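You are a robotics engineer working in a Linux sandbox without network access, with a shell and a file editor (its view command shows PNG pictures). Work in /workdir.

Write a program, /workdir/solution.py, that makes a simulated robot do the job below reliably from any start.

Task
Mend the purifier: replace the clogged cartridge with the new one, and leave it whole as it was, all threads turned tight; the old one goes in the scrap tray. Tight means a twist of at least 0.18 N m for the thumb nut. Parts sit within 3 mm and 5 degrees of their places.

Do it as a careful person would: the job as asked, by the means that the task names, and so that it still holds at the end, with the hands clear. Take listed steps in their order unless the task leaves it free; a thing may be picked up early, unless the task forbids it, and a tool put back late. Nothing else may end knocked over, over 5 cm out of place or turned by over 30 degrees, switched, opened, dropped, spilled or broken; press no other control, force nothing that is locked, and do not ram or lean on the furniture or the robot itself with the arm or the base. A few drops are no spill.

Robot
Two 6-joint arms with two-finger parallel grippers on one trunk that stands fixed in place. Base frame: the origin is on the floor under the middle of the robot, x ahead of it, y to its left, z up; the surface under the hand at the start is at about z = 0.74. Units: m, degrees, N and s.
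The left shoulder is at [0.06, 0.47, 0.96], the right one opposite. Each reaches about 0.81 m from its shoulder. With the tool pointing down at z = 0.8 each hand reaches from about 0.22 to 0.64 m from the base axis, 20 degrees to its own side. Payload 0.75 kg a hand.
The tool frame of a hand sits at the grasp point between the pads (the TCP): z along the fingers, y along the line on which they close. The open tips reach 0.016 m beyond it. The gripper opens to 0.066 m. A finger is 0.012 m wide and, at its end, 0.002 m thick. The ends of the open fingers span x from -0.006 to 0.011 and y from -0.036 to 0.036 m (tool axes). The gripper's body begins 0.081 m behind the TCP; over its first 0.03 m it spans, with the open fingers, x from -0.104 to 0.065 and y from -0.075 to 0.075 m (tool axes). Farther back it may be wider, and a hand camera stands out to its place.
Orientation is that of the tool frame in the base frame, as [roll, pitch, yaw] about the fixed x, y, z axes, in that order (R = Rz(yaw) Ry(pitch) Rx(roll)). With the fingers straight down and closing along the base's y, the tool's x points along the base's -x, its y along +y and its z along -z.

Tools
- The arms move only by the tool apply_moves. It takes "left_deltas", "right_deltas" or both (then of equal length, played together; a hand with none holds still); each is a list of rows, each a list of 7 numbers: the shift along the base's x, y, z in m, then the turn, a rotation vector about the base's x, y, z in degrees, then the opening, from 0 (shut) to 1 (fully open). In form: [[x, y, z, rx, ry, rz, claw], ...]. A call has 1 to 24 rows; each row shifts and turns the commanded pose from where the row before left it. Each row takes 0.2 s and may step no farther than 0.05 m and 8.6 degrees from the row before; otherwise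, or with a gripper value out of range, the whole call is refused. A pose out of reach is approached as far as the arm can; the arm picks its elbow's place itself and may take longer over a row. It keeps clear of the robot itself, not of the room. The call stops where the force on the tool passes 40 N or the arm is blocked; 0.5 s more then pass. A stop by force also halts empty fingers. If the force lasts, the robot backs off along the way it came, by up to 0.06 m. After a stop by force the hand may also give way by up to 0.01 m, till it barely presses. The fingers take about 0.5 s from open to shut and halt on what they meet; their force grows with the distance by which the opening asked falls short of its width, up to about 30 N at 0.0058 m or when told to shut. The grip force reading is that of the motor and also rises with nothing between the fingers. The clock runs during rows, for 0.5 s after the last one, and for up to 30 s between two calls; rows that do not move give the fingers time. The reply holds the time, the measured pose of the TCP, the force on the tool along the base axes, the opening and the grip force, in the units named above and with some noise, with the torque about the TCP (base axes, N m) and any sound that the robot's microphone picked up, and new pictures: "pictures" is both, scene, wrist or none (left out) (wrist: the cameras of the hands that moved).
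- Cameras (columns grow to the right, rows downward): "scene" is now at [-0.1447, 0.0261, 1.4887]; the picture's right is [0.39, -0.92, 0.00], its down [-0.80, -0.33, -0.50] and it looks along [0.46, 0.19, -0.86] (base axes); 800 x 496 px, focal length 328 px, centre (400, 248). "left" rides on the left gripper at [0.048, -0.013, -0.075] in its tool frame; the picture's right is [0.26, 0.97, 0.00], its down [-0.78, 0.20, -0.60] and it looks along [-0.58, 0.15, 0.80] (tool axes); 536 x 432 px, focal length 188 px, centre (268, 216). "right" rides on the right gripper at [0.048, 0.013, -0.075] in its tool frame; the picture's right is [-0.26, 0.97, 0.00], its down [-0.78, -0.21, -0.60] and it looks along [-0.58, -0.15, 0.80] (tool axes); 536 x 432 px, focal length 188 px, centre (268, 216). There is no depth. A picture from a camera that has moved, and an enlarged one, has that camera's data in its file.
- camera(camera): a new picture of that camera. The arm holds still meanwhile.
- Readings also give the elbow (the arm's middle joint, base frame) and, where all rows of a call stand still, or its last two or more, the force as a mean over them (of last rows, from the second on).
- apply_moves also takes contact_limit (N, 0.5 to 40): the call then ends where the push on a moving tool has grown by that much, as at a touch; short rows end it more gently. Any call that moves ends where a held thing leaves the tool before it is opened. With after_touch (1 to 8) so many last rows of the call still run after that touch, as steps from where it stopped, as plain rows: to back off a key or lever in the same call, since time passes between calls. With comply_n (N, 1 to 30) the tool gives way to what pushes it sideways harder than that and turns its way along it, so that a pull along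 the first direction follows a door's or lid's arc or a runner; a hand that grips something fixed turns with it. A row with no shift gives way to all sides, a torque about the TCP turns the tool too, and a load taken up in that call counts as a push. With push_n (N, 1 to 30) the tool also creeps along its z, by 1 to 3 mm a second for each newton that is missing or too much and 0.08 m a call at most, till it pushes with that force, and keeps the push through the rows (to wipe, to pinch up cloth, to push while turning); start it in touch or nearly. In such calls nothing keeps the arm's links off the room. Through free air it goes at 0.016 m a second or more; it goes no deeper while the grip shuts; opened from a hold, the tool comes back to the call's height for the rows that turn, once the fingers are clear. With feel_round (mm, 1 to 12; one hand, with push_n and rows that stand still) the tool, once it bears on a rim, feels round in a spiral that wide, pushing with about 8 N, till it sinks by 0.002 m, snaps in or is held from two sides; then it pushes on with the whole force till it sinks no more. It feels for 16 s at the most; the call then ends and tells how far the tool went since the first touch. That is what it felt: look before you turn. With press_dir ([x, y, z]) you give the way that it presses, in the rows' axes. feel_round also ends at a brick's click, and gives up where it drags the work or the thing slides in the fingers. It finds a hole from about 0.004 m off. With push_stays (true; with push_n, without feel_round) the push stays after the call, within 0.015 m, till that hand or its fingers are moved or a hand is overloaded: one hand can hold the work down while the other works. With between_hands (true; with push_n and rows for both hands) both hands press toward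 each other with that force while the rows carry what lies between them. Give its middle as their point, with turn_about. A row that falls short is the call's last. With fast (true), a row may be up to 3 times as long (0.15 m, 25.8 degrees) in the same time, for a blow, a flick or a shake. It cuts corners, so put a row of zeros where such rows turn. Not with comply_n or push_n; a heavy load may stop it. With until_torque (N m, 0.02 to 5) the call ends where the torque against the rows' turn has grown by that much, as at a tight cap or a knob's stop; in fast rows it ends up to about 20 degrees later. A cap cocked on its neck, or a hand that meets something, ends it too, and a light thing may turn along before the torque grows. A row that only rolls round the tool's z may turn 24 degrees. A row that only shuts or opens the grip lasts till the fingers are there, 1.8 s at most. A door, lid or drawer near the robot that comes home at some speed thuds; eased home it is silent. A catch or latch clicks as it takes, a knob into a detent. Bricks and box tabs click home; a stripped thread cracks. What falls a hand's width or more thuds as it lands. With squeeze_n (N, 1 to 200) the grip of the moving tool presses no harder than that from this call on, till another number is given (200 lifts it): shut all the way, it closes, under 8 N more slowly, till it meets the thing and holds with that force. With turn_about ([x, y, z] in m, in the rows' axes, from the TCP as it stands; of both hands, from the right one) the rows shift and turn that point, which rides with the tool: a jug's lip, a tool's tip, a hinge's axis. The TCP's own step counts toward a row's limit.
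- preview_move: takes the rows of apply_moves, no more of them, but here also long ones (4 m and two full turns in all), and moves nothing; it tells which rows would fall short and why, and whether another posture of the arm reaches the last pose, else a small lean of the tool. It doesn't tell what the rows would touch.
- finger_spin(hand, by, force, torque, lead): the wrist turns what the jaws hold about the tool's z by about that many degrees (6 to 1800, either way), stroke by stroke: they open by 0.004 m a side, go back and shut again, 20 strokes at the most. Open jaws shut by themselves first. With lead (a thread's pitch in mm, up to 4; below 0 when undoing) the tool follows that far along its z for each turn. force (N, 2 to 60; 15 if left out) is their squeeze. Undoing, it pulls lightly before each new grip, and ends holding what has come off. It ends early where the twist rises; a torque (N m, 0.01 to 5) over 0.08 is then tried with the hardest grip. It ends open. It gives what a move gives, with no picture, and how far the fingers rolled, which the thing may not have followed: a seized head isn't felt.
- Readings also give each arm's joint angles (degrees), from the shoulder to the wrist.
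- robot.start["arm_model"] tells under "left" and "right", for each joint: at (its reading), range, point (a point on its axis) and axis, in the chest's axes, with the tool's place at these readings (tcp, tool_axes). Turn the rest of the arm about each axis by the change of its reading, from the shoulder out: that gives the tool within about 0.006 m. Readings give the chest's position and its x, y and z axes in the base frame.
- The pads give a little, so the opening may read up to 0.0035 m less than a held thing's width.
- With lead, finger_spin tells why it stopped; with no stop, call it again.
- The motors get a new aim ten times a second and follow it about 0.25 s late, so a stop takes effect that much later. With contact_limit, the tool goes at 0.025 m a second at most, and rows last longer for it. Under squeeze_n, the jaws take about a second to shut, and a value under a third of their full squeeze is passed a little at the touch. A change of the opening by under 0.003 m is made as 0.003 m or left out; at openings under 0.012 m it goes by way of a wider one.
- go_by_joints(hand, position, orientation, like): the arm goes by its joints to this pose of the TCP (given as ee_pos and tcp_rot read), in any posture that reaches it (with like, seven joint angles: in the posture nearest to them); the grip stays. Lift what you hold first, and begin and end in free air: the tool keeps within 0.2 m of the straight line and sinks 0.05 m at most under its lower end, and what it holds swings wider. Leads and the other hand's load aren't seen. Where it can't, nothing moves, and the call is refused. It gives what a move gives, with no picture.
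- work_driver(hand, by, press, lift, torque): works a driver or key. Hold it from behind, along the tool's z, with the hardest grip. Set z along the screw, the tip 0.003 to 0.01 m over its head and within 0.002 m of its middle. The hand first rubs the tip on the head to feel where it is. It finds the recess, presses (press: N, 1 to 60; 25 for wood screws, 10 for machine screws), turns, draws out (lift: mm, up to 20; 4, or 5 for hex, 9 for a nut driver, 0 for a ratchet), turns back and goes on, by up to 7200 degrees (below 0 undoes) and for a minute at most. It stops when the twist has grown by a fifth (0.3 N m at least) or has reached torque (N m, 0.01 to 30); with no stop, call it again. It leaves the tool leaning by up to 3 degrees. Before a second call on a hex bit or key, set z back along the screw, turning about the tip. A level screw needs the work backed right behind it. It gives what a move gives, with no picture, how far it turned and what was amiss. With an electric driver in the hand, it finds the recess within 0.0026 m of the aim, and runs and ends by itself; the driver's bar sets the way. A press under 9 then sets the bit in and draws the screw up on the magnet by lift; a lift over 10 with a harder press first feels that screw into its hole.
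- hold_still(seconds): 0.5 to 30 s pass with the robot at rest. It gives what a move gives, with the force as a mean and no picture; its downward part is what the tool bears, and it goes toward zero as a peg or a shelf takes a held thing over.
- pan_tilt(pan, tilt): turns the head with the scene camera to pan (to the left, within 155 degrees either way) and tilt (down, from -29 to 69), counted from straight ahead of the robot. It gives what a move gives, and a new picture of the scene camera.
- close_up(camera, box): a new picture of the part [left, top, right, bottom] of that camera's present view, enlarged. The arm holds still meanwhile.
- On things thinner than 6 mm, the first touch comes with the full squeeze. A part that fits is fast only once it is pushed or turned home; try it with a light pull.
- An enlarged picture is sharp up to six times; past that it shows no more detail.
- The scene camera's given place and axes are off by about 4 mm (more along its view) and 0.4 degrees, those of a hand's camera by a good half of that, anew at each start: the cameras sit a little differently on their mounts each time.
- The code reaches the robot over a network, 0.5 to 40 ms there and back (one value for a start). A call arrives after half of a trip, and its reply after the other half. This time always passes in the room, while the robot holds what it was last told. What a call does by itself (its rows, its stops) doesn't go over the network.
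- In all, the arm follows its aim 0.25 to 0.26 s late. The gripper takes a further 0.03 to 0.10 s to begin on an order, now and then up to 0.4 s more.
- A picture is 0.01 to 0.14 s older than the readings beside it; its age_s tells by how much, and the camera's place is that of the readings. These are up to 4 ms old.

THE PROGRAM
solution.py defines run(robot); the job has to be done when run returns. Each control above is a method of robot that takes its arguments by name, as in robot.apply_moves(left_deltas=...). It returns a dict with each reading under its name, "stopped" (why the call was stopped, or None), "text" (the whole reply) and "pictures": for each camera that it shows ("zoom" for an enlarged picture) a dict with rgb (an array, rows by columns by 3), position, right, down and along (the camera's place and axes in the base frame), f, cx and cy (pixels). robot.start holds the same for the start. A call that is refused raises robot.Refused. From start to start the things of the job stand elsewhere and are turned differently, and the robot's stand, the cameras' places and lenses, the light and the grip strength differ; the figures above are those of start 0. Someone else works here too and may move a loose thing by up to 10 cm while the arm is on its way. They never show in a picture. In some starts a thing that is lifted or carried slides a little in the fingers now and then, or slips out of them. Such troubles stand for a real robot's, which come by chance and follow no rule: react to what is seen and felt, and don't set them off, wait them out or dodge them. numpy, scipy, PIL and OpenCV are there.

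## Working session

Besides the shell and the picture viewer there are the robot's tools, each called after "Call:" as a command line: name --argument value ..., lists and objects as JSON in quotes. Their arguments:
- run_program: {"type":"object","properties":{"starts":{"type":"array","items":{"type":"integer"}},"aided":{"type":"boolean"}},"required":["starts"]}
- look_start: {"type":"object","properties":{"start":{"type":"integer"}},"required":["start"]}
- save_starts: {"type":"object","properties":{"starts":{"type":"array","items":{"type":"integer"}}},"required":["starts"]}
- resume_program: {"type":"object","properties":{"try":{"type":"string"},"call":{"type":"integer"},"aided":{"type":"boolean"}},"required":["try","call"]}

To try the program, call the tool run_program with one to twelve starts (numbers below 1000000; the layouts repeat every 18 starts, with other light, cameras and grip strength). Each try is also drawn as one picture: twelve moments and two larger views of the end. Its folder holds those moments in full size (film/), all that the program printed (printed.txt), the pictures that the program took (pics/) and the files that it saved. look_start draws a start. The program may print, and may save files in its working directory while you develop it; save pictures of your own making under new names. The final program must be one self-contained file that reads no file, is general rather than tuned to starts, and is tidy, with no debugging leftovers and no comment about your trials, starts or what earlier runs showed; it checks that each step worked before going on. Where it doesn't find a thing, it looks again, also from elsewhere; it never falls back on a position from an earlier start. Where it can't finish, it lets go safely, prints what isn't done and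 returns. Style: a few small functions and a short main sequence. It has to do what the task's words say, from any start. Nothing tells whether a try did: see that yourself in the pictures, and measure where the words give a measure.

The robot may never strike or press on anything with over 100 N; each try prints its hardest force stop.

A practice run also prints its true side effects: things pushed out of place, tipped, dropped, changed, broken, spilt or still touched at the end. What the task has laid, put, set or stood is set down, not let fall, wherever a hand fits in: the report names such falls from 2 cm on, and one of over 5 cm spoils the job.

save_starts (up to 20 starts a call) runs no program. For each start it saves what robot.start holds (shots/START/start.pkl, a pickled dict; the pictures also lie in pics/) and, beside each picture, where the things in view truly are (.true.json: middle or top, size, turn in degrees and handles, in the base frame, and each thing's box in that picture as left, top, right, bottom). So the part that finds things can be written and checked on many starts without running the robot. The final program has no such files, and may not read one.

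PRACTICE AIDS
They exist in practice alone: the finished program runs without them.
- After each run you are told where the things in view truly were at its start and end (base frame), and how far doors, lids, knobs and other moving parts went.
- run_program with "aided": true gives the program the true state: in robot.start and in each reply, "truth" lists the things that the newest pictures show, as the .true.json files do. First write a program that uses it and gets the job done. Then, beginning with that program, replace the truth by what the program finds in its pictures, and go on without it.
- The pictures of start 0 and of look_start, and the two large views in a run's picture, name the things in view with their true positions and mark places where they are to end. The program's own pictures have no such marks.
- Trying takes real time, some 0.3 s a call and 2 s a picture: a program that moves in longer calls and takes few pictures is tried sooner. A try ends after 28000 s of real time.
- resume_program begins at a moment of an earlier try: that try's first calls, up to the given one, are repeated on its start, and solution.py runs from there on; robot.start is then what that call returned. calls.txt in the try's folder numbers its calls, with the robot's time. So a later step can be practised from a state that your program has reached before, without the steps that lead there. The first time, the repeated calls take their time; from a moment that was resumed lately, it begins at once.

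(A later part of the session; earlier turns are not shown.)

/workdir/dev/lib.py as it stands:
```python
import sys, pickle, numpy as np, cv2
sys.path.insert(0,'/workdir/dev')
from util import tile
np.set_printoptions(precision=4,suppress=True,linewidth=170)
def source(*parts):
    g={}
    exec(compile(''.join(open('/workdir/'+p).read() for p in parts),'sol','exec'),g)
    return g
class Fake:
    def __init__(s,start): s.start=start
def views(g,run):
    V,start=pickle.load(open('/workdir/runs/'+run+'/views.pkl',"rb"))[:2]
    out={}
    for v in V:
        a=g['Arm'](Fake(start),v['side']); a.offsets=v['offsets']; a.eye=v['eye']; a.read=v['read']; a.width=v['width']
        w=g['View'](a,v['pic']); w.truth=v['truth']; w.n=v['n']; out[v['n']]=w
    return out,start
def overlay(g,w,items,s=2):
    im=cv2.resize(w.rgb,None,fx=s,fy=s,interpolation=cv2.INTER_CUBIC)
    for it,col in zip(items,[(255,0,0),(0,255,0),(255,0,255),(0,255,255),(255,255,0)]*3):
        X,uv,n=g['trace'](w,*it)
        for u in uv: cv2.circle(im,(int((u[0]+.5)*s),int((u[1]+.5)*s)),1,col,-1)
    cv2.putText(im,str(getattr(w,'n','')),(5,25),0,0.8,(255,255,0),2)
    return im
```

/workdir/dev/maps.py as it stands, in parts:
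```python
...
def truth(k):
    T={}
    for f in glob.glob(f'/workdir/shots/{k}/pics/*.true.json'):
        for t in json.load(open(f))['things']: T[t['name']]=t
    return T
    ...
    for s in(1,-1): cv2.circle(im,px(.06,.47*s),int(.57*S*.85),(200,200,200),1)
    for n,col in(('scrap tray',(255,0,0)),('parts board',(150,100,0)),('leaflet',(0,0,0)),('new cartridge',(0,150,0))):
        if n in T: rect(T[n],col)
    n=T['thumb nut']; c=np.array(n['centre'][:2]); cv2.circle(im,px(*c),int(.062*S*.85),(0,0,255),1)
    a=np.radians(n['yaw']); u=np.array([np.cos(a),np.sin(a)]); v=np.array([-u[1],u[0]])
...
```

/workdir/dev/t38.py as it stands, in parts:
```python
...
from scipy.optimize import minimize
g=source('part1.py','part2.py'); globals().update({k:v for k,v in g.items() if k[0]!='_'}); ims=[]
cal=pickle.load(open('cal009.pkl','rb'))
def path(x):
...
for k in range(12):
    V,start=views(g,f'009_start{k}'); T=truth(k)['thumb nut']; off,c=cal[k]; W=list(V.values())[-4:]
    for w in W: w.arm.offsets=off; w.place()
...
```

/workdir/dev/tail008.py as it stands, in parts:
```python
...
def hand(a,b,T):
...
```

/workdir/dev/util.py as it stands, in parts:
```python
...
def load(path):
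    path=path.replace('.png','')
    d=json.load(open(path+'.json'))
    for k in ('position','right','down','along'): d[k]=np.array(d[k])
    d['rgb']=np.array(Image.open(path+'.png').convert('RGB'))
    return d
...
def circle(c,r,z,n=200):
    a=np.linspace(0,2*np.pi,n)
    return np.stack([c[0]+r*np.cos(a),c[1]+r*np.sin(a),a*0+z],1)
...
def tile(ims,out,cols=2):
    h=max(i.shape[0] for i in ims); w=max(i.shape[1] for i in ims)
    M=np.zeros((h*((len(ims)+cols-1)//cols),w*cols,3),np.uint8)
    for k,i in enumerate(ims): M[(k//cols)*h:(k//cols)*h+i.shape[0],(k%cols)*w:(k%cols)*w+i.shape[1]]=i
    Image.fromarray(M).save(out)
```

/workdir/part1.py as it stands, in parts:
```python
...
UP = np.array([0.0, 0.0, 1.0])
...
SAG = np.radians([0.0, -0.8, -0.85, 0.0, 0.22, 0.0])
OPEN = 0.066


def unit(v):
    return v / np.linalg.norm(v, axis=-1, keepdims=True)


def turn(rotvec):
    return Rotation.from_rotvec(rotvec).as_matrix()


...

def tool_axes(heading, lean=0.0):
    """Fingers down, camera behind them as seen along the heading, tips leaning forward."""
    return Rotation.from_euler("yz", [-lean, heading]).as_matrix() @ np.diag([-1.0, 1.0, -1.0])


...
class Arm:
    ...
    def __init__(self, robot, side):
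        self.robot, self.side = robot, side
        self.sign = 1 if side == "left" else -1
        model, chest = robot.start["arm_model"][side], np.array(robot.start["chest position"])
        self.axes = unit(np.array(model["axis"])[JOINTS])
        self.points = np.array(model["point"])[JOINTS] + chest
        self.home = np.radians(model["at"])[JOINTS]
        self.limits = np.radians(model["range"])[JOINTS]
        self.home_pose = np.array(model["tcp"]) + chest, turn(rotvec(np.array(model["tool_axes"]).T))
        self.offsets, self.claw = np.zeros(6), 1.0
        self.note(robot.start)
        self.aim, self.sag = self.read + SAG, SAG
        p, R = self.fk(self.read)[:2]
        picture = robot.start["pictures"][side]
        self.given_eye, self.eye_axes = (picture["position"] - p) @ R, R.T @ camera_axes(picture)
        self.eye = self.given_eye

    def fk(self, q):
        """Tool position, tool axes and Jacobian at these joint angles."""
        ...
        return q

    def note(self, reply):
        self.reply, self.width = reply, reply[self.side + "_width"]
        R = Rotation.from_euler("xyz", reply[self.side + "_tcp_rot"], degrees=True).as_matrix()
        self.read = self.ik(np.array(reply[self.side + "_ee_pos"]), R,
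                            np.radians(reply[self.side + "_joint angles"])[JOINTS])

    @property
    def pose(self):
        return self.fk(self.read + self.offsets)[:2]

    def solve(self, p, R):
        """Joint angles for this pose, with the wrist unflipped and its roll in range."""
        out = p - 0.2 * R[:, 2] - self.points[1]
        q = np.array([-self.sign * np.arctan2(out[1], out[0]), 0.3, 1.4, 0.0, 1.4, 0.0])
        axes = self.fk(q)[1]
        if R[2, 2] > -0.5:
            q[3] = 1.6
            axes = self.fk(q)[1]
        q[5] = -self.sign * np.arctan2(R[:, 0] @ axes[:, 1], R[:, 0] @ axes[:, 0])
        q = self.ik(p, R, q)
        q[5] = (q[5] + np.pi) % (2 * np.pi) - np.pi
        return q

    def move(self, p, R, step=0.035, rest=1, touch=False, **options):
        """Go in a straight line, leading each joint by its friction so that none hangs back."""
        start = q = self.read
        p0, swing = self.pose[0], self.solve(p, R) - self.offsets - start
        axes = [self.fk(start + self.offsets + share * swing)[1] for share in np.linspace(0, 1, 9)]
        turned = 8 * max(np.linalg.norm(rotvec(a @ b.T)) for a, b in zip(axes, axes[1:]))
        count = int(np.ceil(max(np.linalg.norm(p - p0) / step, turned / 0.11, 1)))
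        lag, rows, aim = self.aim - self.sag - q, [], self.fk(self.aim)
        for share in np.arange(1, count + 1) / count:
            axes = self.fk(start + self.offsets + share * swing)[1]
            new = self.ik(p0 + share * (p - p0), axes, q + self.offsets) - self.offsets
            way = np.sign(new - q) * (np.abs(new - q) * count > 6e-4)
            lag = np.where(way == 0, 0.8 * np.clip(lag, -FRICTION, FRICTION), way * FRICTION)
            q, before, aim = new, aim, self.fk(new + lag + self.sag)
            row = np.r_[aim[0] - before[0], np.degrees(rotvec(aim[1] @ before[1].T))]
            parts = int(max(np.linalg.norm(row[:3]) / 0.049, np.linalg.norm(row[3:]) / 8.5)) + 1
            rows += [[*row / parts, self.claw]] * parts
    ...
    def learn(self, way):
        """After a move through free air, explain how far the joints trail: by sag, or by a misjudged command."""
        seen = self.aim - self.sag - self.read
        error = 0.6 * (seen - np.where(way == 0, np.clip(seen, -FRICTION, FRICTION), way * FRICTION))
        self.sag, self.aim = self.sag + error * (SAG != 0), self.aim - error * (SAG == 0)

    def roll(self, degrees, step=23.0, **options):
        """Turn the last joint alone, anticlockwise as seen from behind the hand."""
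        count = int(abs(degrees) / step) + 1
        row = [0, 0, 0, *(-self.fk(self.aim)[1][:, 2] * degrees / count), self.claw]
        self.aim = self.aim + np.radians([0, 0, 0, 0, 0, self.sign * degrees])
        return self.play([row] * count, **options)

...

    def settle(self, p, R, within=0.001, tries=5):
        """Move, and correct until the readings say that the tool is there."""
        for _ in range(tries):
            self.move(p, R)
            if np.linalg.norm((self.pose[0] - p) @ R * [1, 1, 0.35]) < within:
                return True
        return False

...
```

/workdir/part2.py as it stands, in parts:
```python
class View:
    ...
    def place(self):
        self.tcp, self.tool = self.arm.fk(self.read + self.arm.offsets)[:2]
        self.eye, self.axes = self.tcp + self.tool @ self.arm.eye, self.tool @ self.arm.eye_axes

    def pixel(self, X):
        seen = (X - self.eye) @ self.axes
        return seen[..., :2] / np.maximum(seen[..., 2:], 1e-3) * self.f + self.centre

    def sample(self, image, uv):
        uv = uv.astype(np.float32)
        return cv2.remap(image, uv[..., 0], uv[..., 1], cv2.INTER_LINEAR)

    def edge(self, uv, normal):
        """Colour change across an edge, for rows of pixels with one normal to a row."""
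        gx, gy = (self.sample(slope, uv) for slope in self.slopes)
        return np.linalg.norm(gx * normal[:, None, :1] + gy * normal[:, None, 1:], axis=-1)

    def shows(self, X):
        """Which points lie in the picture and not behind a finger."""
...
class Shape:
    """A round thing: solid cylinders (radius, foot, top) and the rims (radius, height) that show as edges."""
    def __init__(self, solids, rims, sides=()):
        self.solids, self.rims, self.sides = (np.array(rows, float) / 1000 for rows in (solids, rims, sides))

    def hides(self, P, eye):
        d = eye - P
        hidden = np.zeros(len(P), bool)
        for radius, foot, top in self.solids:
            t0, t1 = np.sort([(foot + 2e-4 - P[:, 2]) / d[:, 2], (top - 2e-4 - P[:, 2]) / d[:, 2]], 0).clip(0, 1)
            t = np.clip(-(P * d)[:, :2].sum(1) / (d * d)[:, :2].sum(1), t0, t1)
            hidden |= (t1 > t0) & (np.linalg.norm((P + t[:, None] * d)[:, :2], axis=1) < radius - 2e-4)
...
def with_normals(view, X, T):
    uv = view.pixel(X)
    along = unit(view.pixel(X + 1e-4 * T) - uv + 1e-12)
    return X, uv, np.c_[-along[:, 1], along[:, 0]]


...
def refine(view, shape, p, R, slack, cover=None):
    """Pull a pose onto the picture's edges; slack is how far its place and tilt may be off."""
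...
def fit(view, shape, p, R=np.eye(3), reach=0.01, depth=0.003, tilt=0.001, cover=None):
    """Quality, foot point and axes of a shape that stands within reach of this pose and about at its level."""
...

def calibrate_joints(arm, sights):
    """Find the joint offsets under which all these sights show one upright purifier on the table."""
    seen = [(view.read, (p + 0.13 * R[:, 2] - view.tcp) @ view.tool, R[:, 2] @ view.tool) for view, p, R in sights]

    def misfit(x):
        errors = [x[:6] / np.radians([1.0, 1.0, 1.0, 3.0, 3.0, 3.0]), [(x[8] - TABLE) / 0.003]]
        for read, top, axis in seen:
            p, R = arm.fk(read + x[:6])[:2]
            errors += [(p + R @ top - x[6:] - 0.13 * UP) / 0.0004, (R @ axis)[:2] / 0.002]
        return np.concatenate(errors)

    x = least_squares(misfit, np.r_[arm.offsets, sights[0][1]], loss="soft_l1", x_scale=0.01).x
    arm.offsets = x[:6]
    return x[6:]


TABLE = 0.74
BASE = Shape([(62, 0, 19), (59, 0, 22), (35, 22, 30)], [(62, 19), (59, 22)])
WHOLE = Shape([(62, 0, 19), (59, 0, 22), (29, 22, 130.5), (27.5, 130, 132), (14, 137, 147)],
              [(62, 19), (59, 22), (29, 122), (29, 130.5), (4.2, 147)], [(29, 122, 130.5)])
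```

View /workdir/pics/a.png

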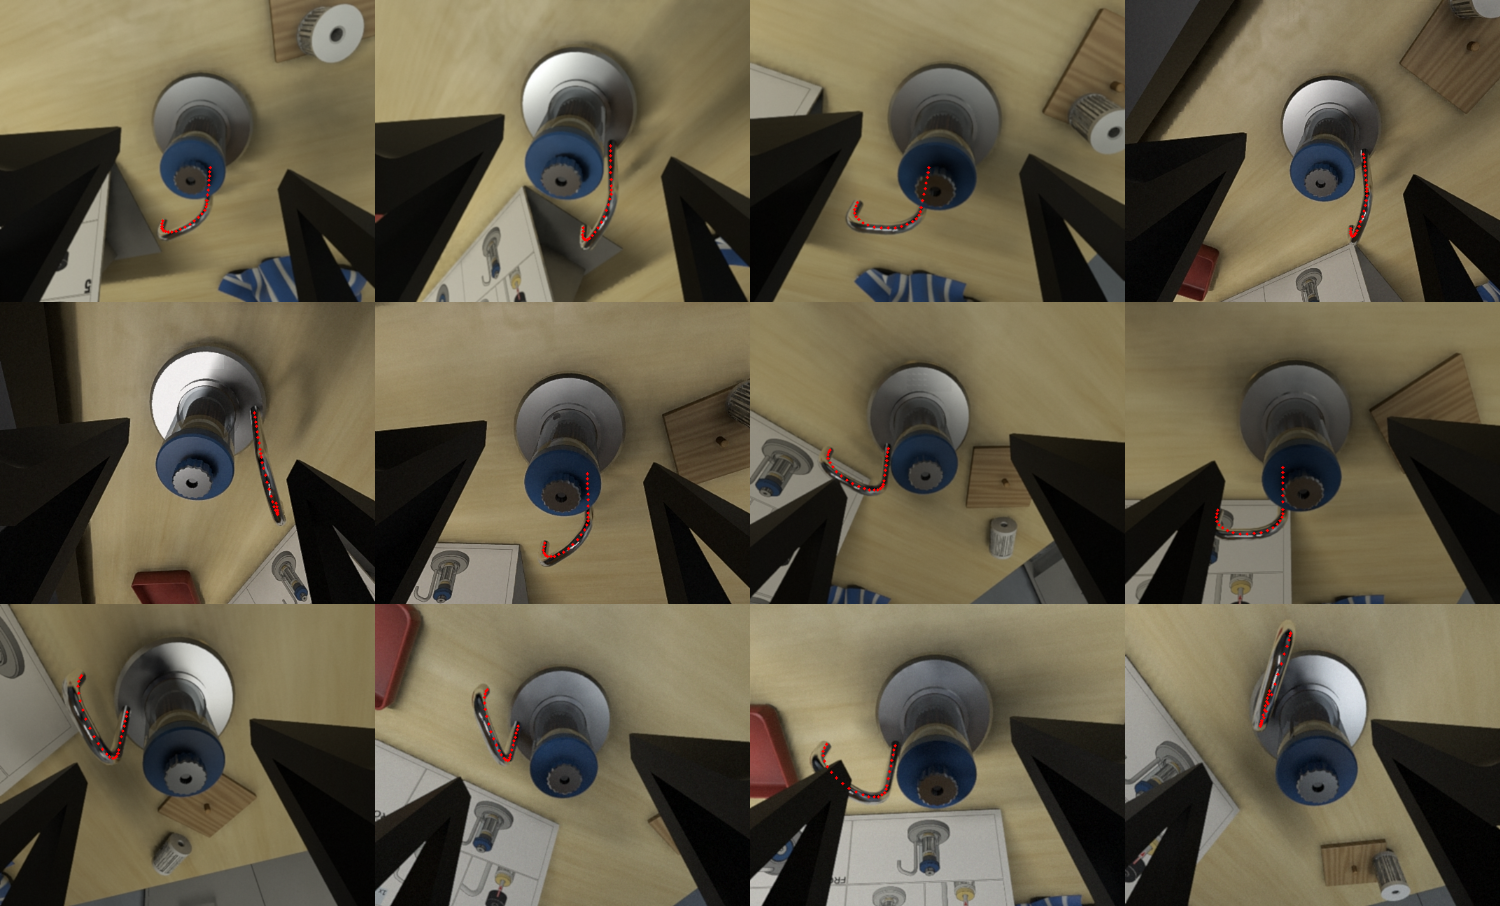

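```bash
cd /workdir
python3 - <<'E'
s=open('part1.py').read()
s=s.replace('''OPEN = 0.066

''','''OPEN = 0.066
TABLE = 0.74
ROD = 0.142


class Trouble(Exception):
    """A step did not work."""

''')
s=s.replace('''def tool_axes(heading''','''def align(a, b):
    """The least turn that brings direction a onto direction b."""
    normal = np.cross(a, b)
    return turn(unit(normal + 1e-12) * np.arctan2(np.linalg.norm(normal), a @ b))


def tool_axes(heading''')
s=s.replace('''        self.offsets, self.claw = np.zeros(6), 1.0
''','''        self.offsets, self.claw, self.load = np.zeros(6), 1.0, None
''')
s=s.replace('''    def solve(self, p, R):''','''    def bearing(self, p):
        out = p - self.points[1]
        return np.arctan2(out[1], out[0])

    def spare_reach(self, p, R):
        """How much farther the wrist could go before the elbow is too straight to steer well."""
        return 0.59 - np.linalg.norm(p - 0.2 * R[..., 2] - self.points[1], axis=-1)

    def solve(self, p, R):''')
s=s.replace('''        out = p - 0.2 * R[:, 2] - self.points[1]
        q = np.array([-self.sign * np.arctan2(out[1], out[0]), 0.3, 1.4, 0.0, 1.4, 0.0])
        axes = self.fk(q)[1]
        if R[2, 2] > -0.5:
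            q[3] = 1.6
            axes = self.fk(q)[1]
''','''        q = np.array([-self.sign * self.bearing(p - 0.2 * R[:, 2]), 0.3, 1.4, 1.6 * (R[2, 2] > -0.5), 1.4, 0.0])
        axes = self.fk(q)[1]
''')
s=s.replace("error = 0.6 * (seen","error = 0.7 * (seen")
a=s.index("    def roll(self"); b=s.index("    def settle")
s=s[:a]+'''    @property
    def twist(self):
        """The wrist's roll in degrees, anticlockwise as seen from behind the hand."""
        return self.sign * np.degrees(self.read[5])

    def roll(self, degrees, step=23.0, **options):
        """Turn the last joint alone."""
        count = int(abs(degrees) / step) + 1
        row = [0, 0, 0, *(-self.fk(self.aim)[1][:, 2] * degrees / count), self.claw]
        self.aim = self.aim + np.radians([0, 0, 0, 0, 0, self.sign * degrees])
        return self.play([row] * count, **options)

    def play(self, rows, **options):
        """Run these rows; false if they were stopped."""
        for first in range(0, len(rows), 24):
            some = np.array(rows[first:first + 24], float).tolist()
            self.note(self.robot.apply_moves(**{self.side + "_deltas": some}, **options))
            if self.reply["stopped"] or "push_n" in options:
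                self.aim = self.read + self.sag
            if self.load and self.width < self.load.width - 0.006:
                raise Trouble(f"the {self.load.name} slipped out of the fingers")
            if self.reply["stopped"]:
                return False
        return True

'''+s[b:]
open('part1.py','w').write(s)

s=open('part2.py').read()
s=s[:s.index("def calibrate_joints")]
s=s.replace('''        self.solids, self.rims, self.sides = (np.array(rows, float) / 1000 for rows in (solids, rims, sides))
''','''        self.solids, self.rims, self.sides = (
            np.reshape(rows, (-1, size)) / 1000 for rows, size in ((solids, 3), (rims, 2), (sides, 3)))

    def under(self, other, height):
        """This shape with another one set on it at that height."""
        return Shape(*(1000 * np.r_[mine, its + height * (np.arange(its.shape[1]) > 0)] for mine, its in
                       ((self.solids, other.solids), (self.rims, other.rims), (self.sides, other.sides))))
''')
s+='''def calibrate_joints(arm, sights):
    """Find the joint offsets under which all these sights show one upright purifier on the table."""
    seen = [(view.read, (p + 0.13 * R[:, 2] - view.tcp) @ view.tool, R[:, 2] @ view.tool) for view, p, R in sights]

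    def misfit(x):
        errors = [x[:6] / np.radians([1.0, 1.0, 1.0, 3.0, 3.0, 2.0]), [(x[8] - TABLE) / 0.003]]
        for read, top, axis in seen:
            p, R = arm.fk(read + x[:6])[:2]
            errors += [(p + R @ top - x[6:] - 0.13 * UP) / 0.0004, (R @ axis)[:2] / 0.002]
        return np.concatenate(errors)

    x = least_squares(misfit, np.r_[arm.offsets, sights[0][1]], loss="soft_l1", x_scale=0.01).x
    arm.offsets = x[:6]
    for view, _, _ in sights:
        view.place()
    return x[6:]


CLOSED = [(62, 0, 19), (59, 0, 22), (29, 22, 130.5), (27.5, 130, 132), (14, 137, 147)]
FOOT = Shape(CLOSED, [(62, 19), (59, 22)])
HEAD = Shape(CLOSED, [(29, 122), (29, 130.5), (4.2, 147)], [(29, 122, 130.5)])
WHOLE = FOOT.under(HEAD, 0)
ARC = np.linspace(0, np.pi, 17)
SPOUT = np.r_[[(14.5, 46, z) for z in range(30, 105, 10)],
              np.c_[43.5 - 29 * np.cos(ARC), 46 + 0 * ARC, 111 + 26.5 * np.sin(ARC)]] / 1000


def fit_whole(view, near):
    """The closed purifier as seen through a camera whose tilt is not known yet."""
    foot, head = (fit(view, shape, near, reach=0.03, depth=0.01)[1] for shape in (FOOT, HEAD))
    return refine(view, WHOLE, foot, align(UP, head + 0.13 * UP - foot), np.array([0.02, 0.02, 0.02, 0.1, 0.1]))


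def find_spout(views, foot):
    """The spout's path from the purifier's foot: the turn at which edges run along it rather than across."""
    def score(path):
        X, T, total = path + foot, unit(np.gradient(path, axis=0)), 0.0
        for view in views:
            keep = view.shows(X) & ~WHOLE.hides(path, view.eye - foot)
            if keep.any():
                _, uv, normal = with_normals(view, X[keep], T[keep])
                half = 0.004 * view.f / ((X[keep] - view.eye) @ view.axes[:, 2:])
                band = uv[:, None] + normal[:, None] * (half * np.linspace(-1, 1, 13))[..., None]
                along = (view.edge(band, normal) - view.edge(band, normal[:, ::-1] * [1, -1])).mean(1)
                total += (along / (np.abs(along) + 0.05)).sum()
        return total

    return max((SPOUT @ turn(UP * yaw).T for yaw in np.radians(np.arange(0, 360, 3))), key=score)


CELL = 0.005
GRID = np.stack(np.meshgrid(np.arange(0.15, 0.7, CELL), np.arange(-0.6, 0.6, CELL), [TABLE], indexing="ij"), -1)[:, :, 0]


def from_above(view, height=0.0):
    """Which cells show at this height, and how much redder, bluer and lighter than the table they are."""
    X = GRID + UP * height
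    shown = view.shows(X)
    red, green, blue = np.moveaxis(view.sample(view.log, view.pixel(X)), -1, 0)
    tint = np.stack([red - green, blue - green, green])
    if not shown.any():
        return shown, *tint
    wood = shown & (tint[1] <= np.percentile(tint[1][shown], 45))
    return shown, *(tint - np.median(tint[:, wood], axis=1)[:, None, None])


def blur(values, shown, size):
    return ndimage.gaussian_filter(1.0 * values * shown, size / CELL) / (ndimage.gaussian_filter(1.0 * shown, size / CELL) + 1e-3)


def patches(view, radius, height):
    """Points of the table over which something of about this size stands out, the clearest first."""
    shown, red, blue, light = from_above(view, height)
    odd = ((np.abs(blue) > 0.14) | (light < -0.7)) & (red < 0.25)
    score = (blur(odd, shown, 0.5 * radius) - blur(odd, shown, 1.5 * radius)) * shown
    peaks = (score == ndimage.maximum_filter(score, 7)) & (score > 0.2)
    return GRID[peaks][np.argsort(-score[peaks])]


def room_on_table(views):
    """For each cell, how far the bare table reaches around it."""
    bare = np.zeros(GRID.shape[:2], bool)
    for view in views:
        shown, red, blue, light = from_above(view)
        bare |= shown & (blur(red, shown, 0.005) < 0.05) & (np.abs(blur(blue, shown, 0.004)) < 0.12) & (light > -0.6)
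    return ndimage.distance_transform_edt(np.pad(ndimage.binary_opening(bare), 1))[1:-1, 1:-1] * CELL


def tray_middle(view):
    """The middle of the red tray's floor, and how much of the tray shows around it."""
    shown, red, _, _ = from_above(view, 0.02)
    inside = ndimage.distance_transform_edt(ndimage.binary_closing(shown & (red > 0.25))) * CELL
    best = np.unravel_index(ndimage.gaussian_filter(inside, 2).argmax(), inside.shape)
    return GRID[best] + UP * 0.004, inside[best]
'''
open('part2.py','w').write(s)
E
cd dev && cat > t39.py <<'E'
from lib import *
from maps import truth
import time
g=source('part1.py','part2.py'); globals().update({k:v for k,v in g.items() if k[0]!='_'}); ims=[]
cal=pickle.load(open('cal009.pkl','rb'))
for k in range(12):
    V,start=views(g,f'009_start{k}'); V=list(V.values()); T=truth(k); L,Rr=V[1:4],V[5:8]; c=np.array(T['thumb nut']['centre']); n=np.array(T['new cartridge']['centre']); tr=np.array(T['scrap tray']['centre'])
    def rank(w,r,h,x):
        P=patches(w,r,h); d=np.linalg.norm((P-x)[:,:2],axis=1); return f'{d.argmin()}/{len(P)}:{d.min()*1000:.0f}' if len(P) and d.min()<.05 else f'-/{len(P)}'
    print(k,'pur',[rank(w,.062,.03,c) for w in L+Rr],'new',[rank(w,.022,.035,n) for w in L],'tray',[(int(np.linalg.norm((m-tr)[:2])*1000),int(r*1000)) for m,r in map(tray_middle,Rr)])
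    W=Rr if c[1]<0 else L
    for w in W: w.arm.offsets=cal[k][0]; w.place()
    room=room_on_table(W); im=cv2.applyColorMap((room*3000).clip(0,255).astype(np.uint8),cv2.COLORMAP_JET)[...,::-1]*(room>0)[...,None]
    im=np.ascontiguousarray(cv2.resize(im[::-1,::-1].astype(np.uint8),None,fx=2,fy=2,interpolation=0))
    px=lambda x,y:(int((.6-y)/.005*2),int((.7-x)/.005*2))
    cv2.circle(im,px(*cal[k][1][:2]),25,(255,255,255)); cv2.circle(im,px(*n[:2]),8,(255,255,255))
    t=T['parts board']; a=np.radians(t['yaw']); u=np.array([np.cos(a),np.sin(a)])*.05; v=u[::-1]*[-1,1]
    cv2.polylines(im,[np.array([px(*(t['centre'][:2]+i*u+j*v)) for i,j in((1,1),(1,-1),(-1,-1),(-1,1))])],True,(255,255,255)); cv2.putText(im,str(k),(5,20),0,.7,(255,255,255),2); ims.append(im)
tile(ims,'/workdir/pics/a.png',3)
E
python3 t39.py
```

```text
0 pur ['-/8', '0/8:16', '0/6:13', '-/4', '-/5', '-/4'] new ['0/8:29', '-/14', '1/12:8'] tray [(21, 50), (27, 58), (24, 55)]
1 pur ['0/5:19', '0/6:19', '0/4:20', '0/5:28', '1/5:8', '0/4:26'] new ['0/8:17', '1/11:38', '0/12:33'] tray [(22, 55), (33, 53), (24, 53)]
2 pur ['0/4:21', '1/8:11', '0/5:25', '0/7:18', '0/9:16', '0/5:35'] new ['0/10:9', '-/11', '0/13:14'] tray [(15, 55), (29, 49), (19, 55)]
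3 pur ['-/3', '0/6:31', '0/3:16', '0/4:26', '0/7:4', '1/3:36'] new ['0/17:26', '0/14:37', '0/8:30'] tray [(4, 55), (8, 55), (12, 57)]
4 pur ['0/3:36', '1/4:10', '0/5:19', '0/5:37', '-/6', '0/5:24'] new ['-/10', '0/12:9', '0/12:7'] tray [(29, 57), (35, 53), (26, 55)]
5 pur ['0/4:23', '0/4:19', '0/5:11', '-/3', '1/4:25', '-/2'] new ['0/11:24', '-/10', '0/11:37'] tray [(27, 58), (19, 55), (22, 55)]
6 pur ['0/2:24', '0/4:7', '0/3:18', '3/7:45', '1/7:19', '1/5:29'] new ['-/6', '0/9:36', '0/8:18'] tray [(18, 55), (32, 60), (35, 60)]
7 pur ['0/7:33', '1/7:20', '0/5:16', '0/6:6', '0/7:4', '0/3:31'] new ['0/10:15', '0/12:17', '0/10:30'] tray [(14, 60), (59, 22), (16, 55)]
8 pur ['-/9', '0/8:35', '1/7:38', '-/8', '0/8:27', '0/4:41'] new ['0/10:17', '7/17:20', '1/12:16'] tray [(28, 55), (34, 60), (28, 55)]
9 pur ['0/3:27', '0/7:33', '0/9:32', '0/8:4', '0/11:12', '1/7:8'] new ['0/10:18', '0/9:23', '0/9:4'] tray [(3, 55), (52, 26), (6, 57)]
10 pur ['0/5:17', '1/10:13', '0/6:9', '1/5:9', '-/5', '0/4:35'] new ['0/10:9', '1/17:21', '0/11:8'] tray [(22, 55), (16, 55), (19, 55)]
11 pur ['0/6:36', '0/7:25', '0/5:20', '0/5:18', '0/5:14', '0/6:4'] new ['0/10:21', '0/14:31', '0/9:31'] tray [(7, 55), (19, 57), (21, 55)]
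```

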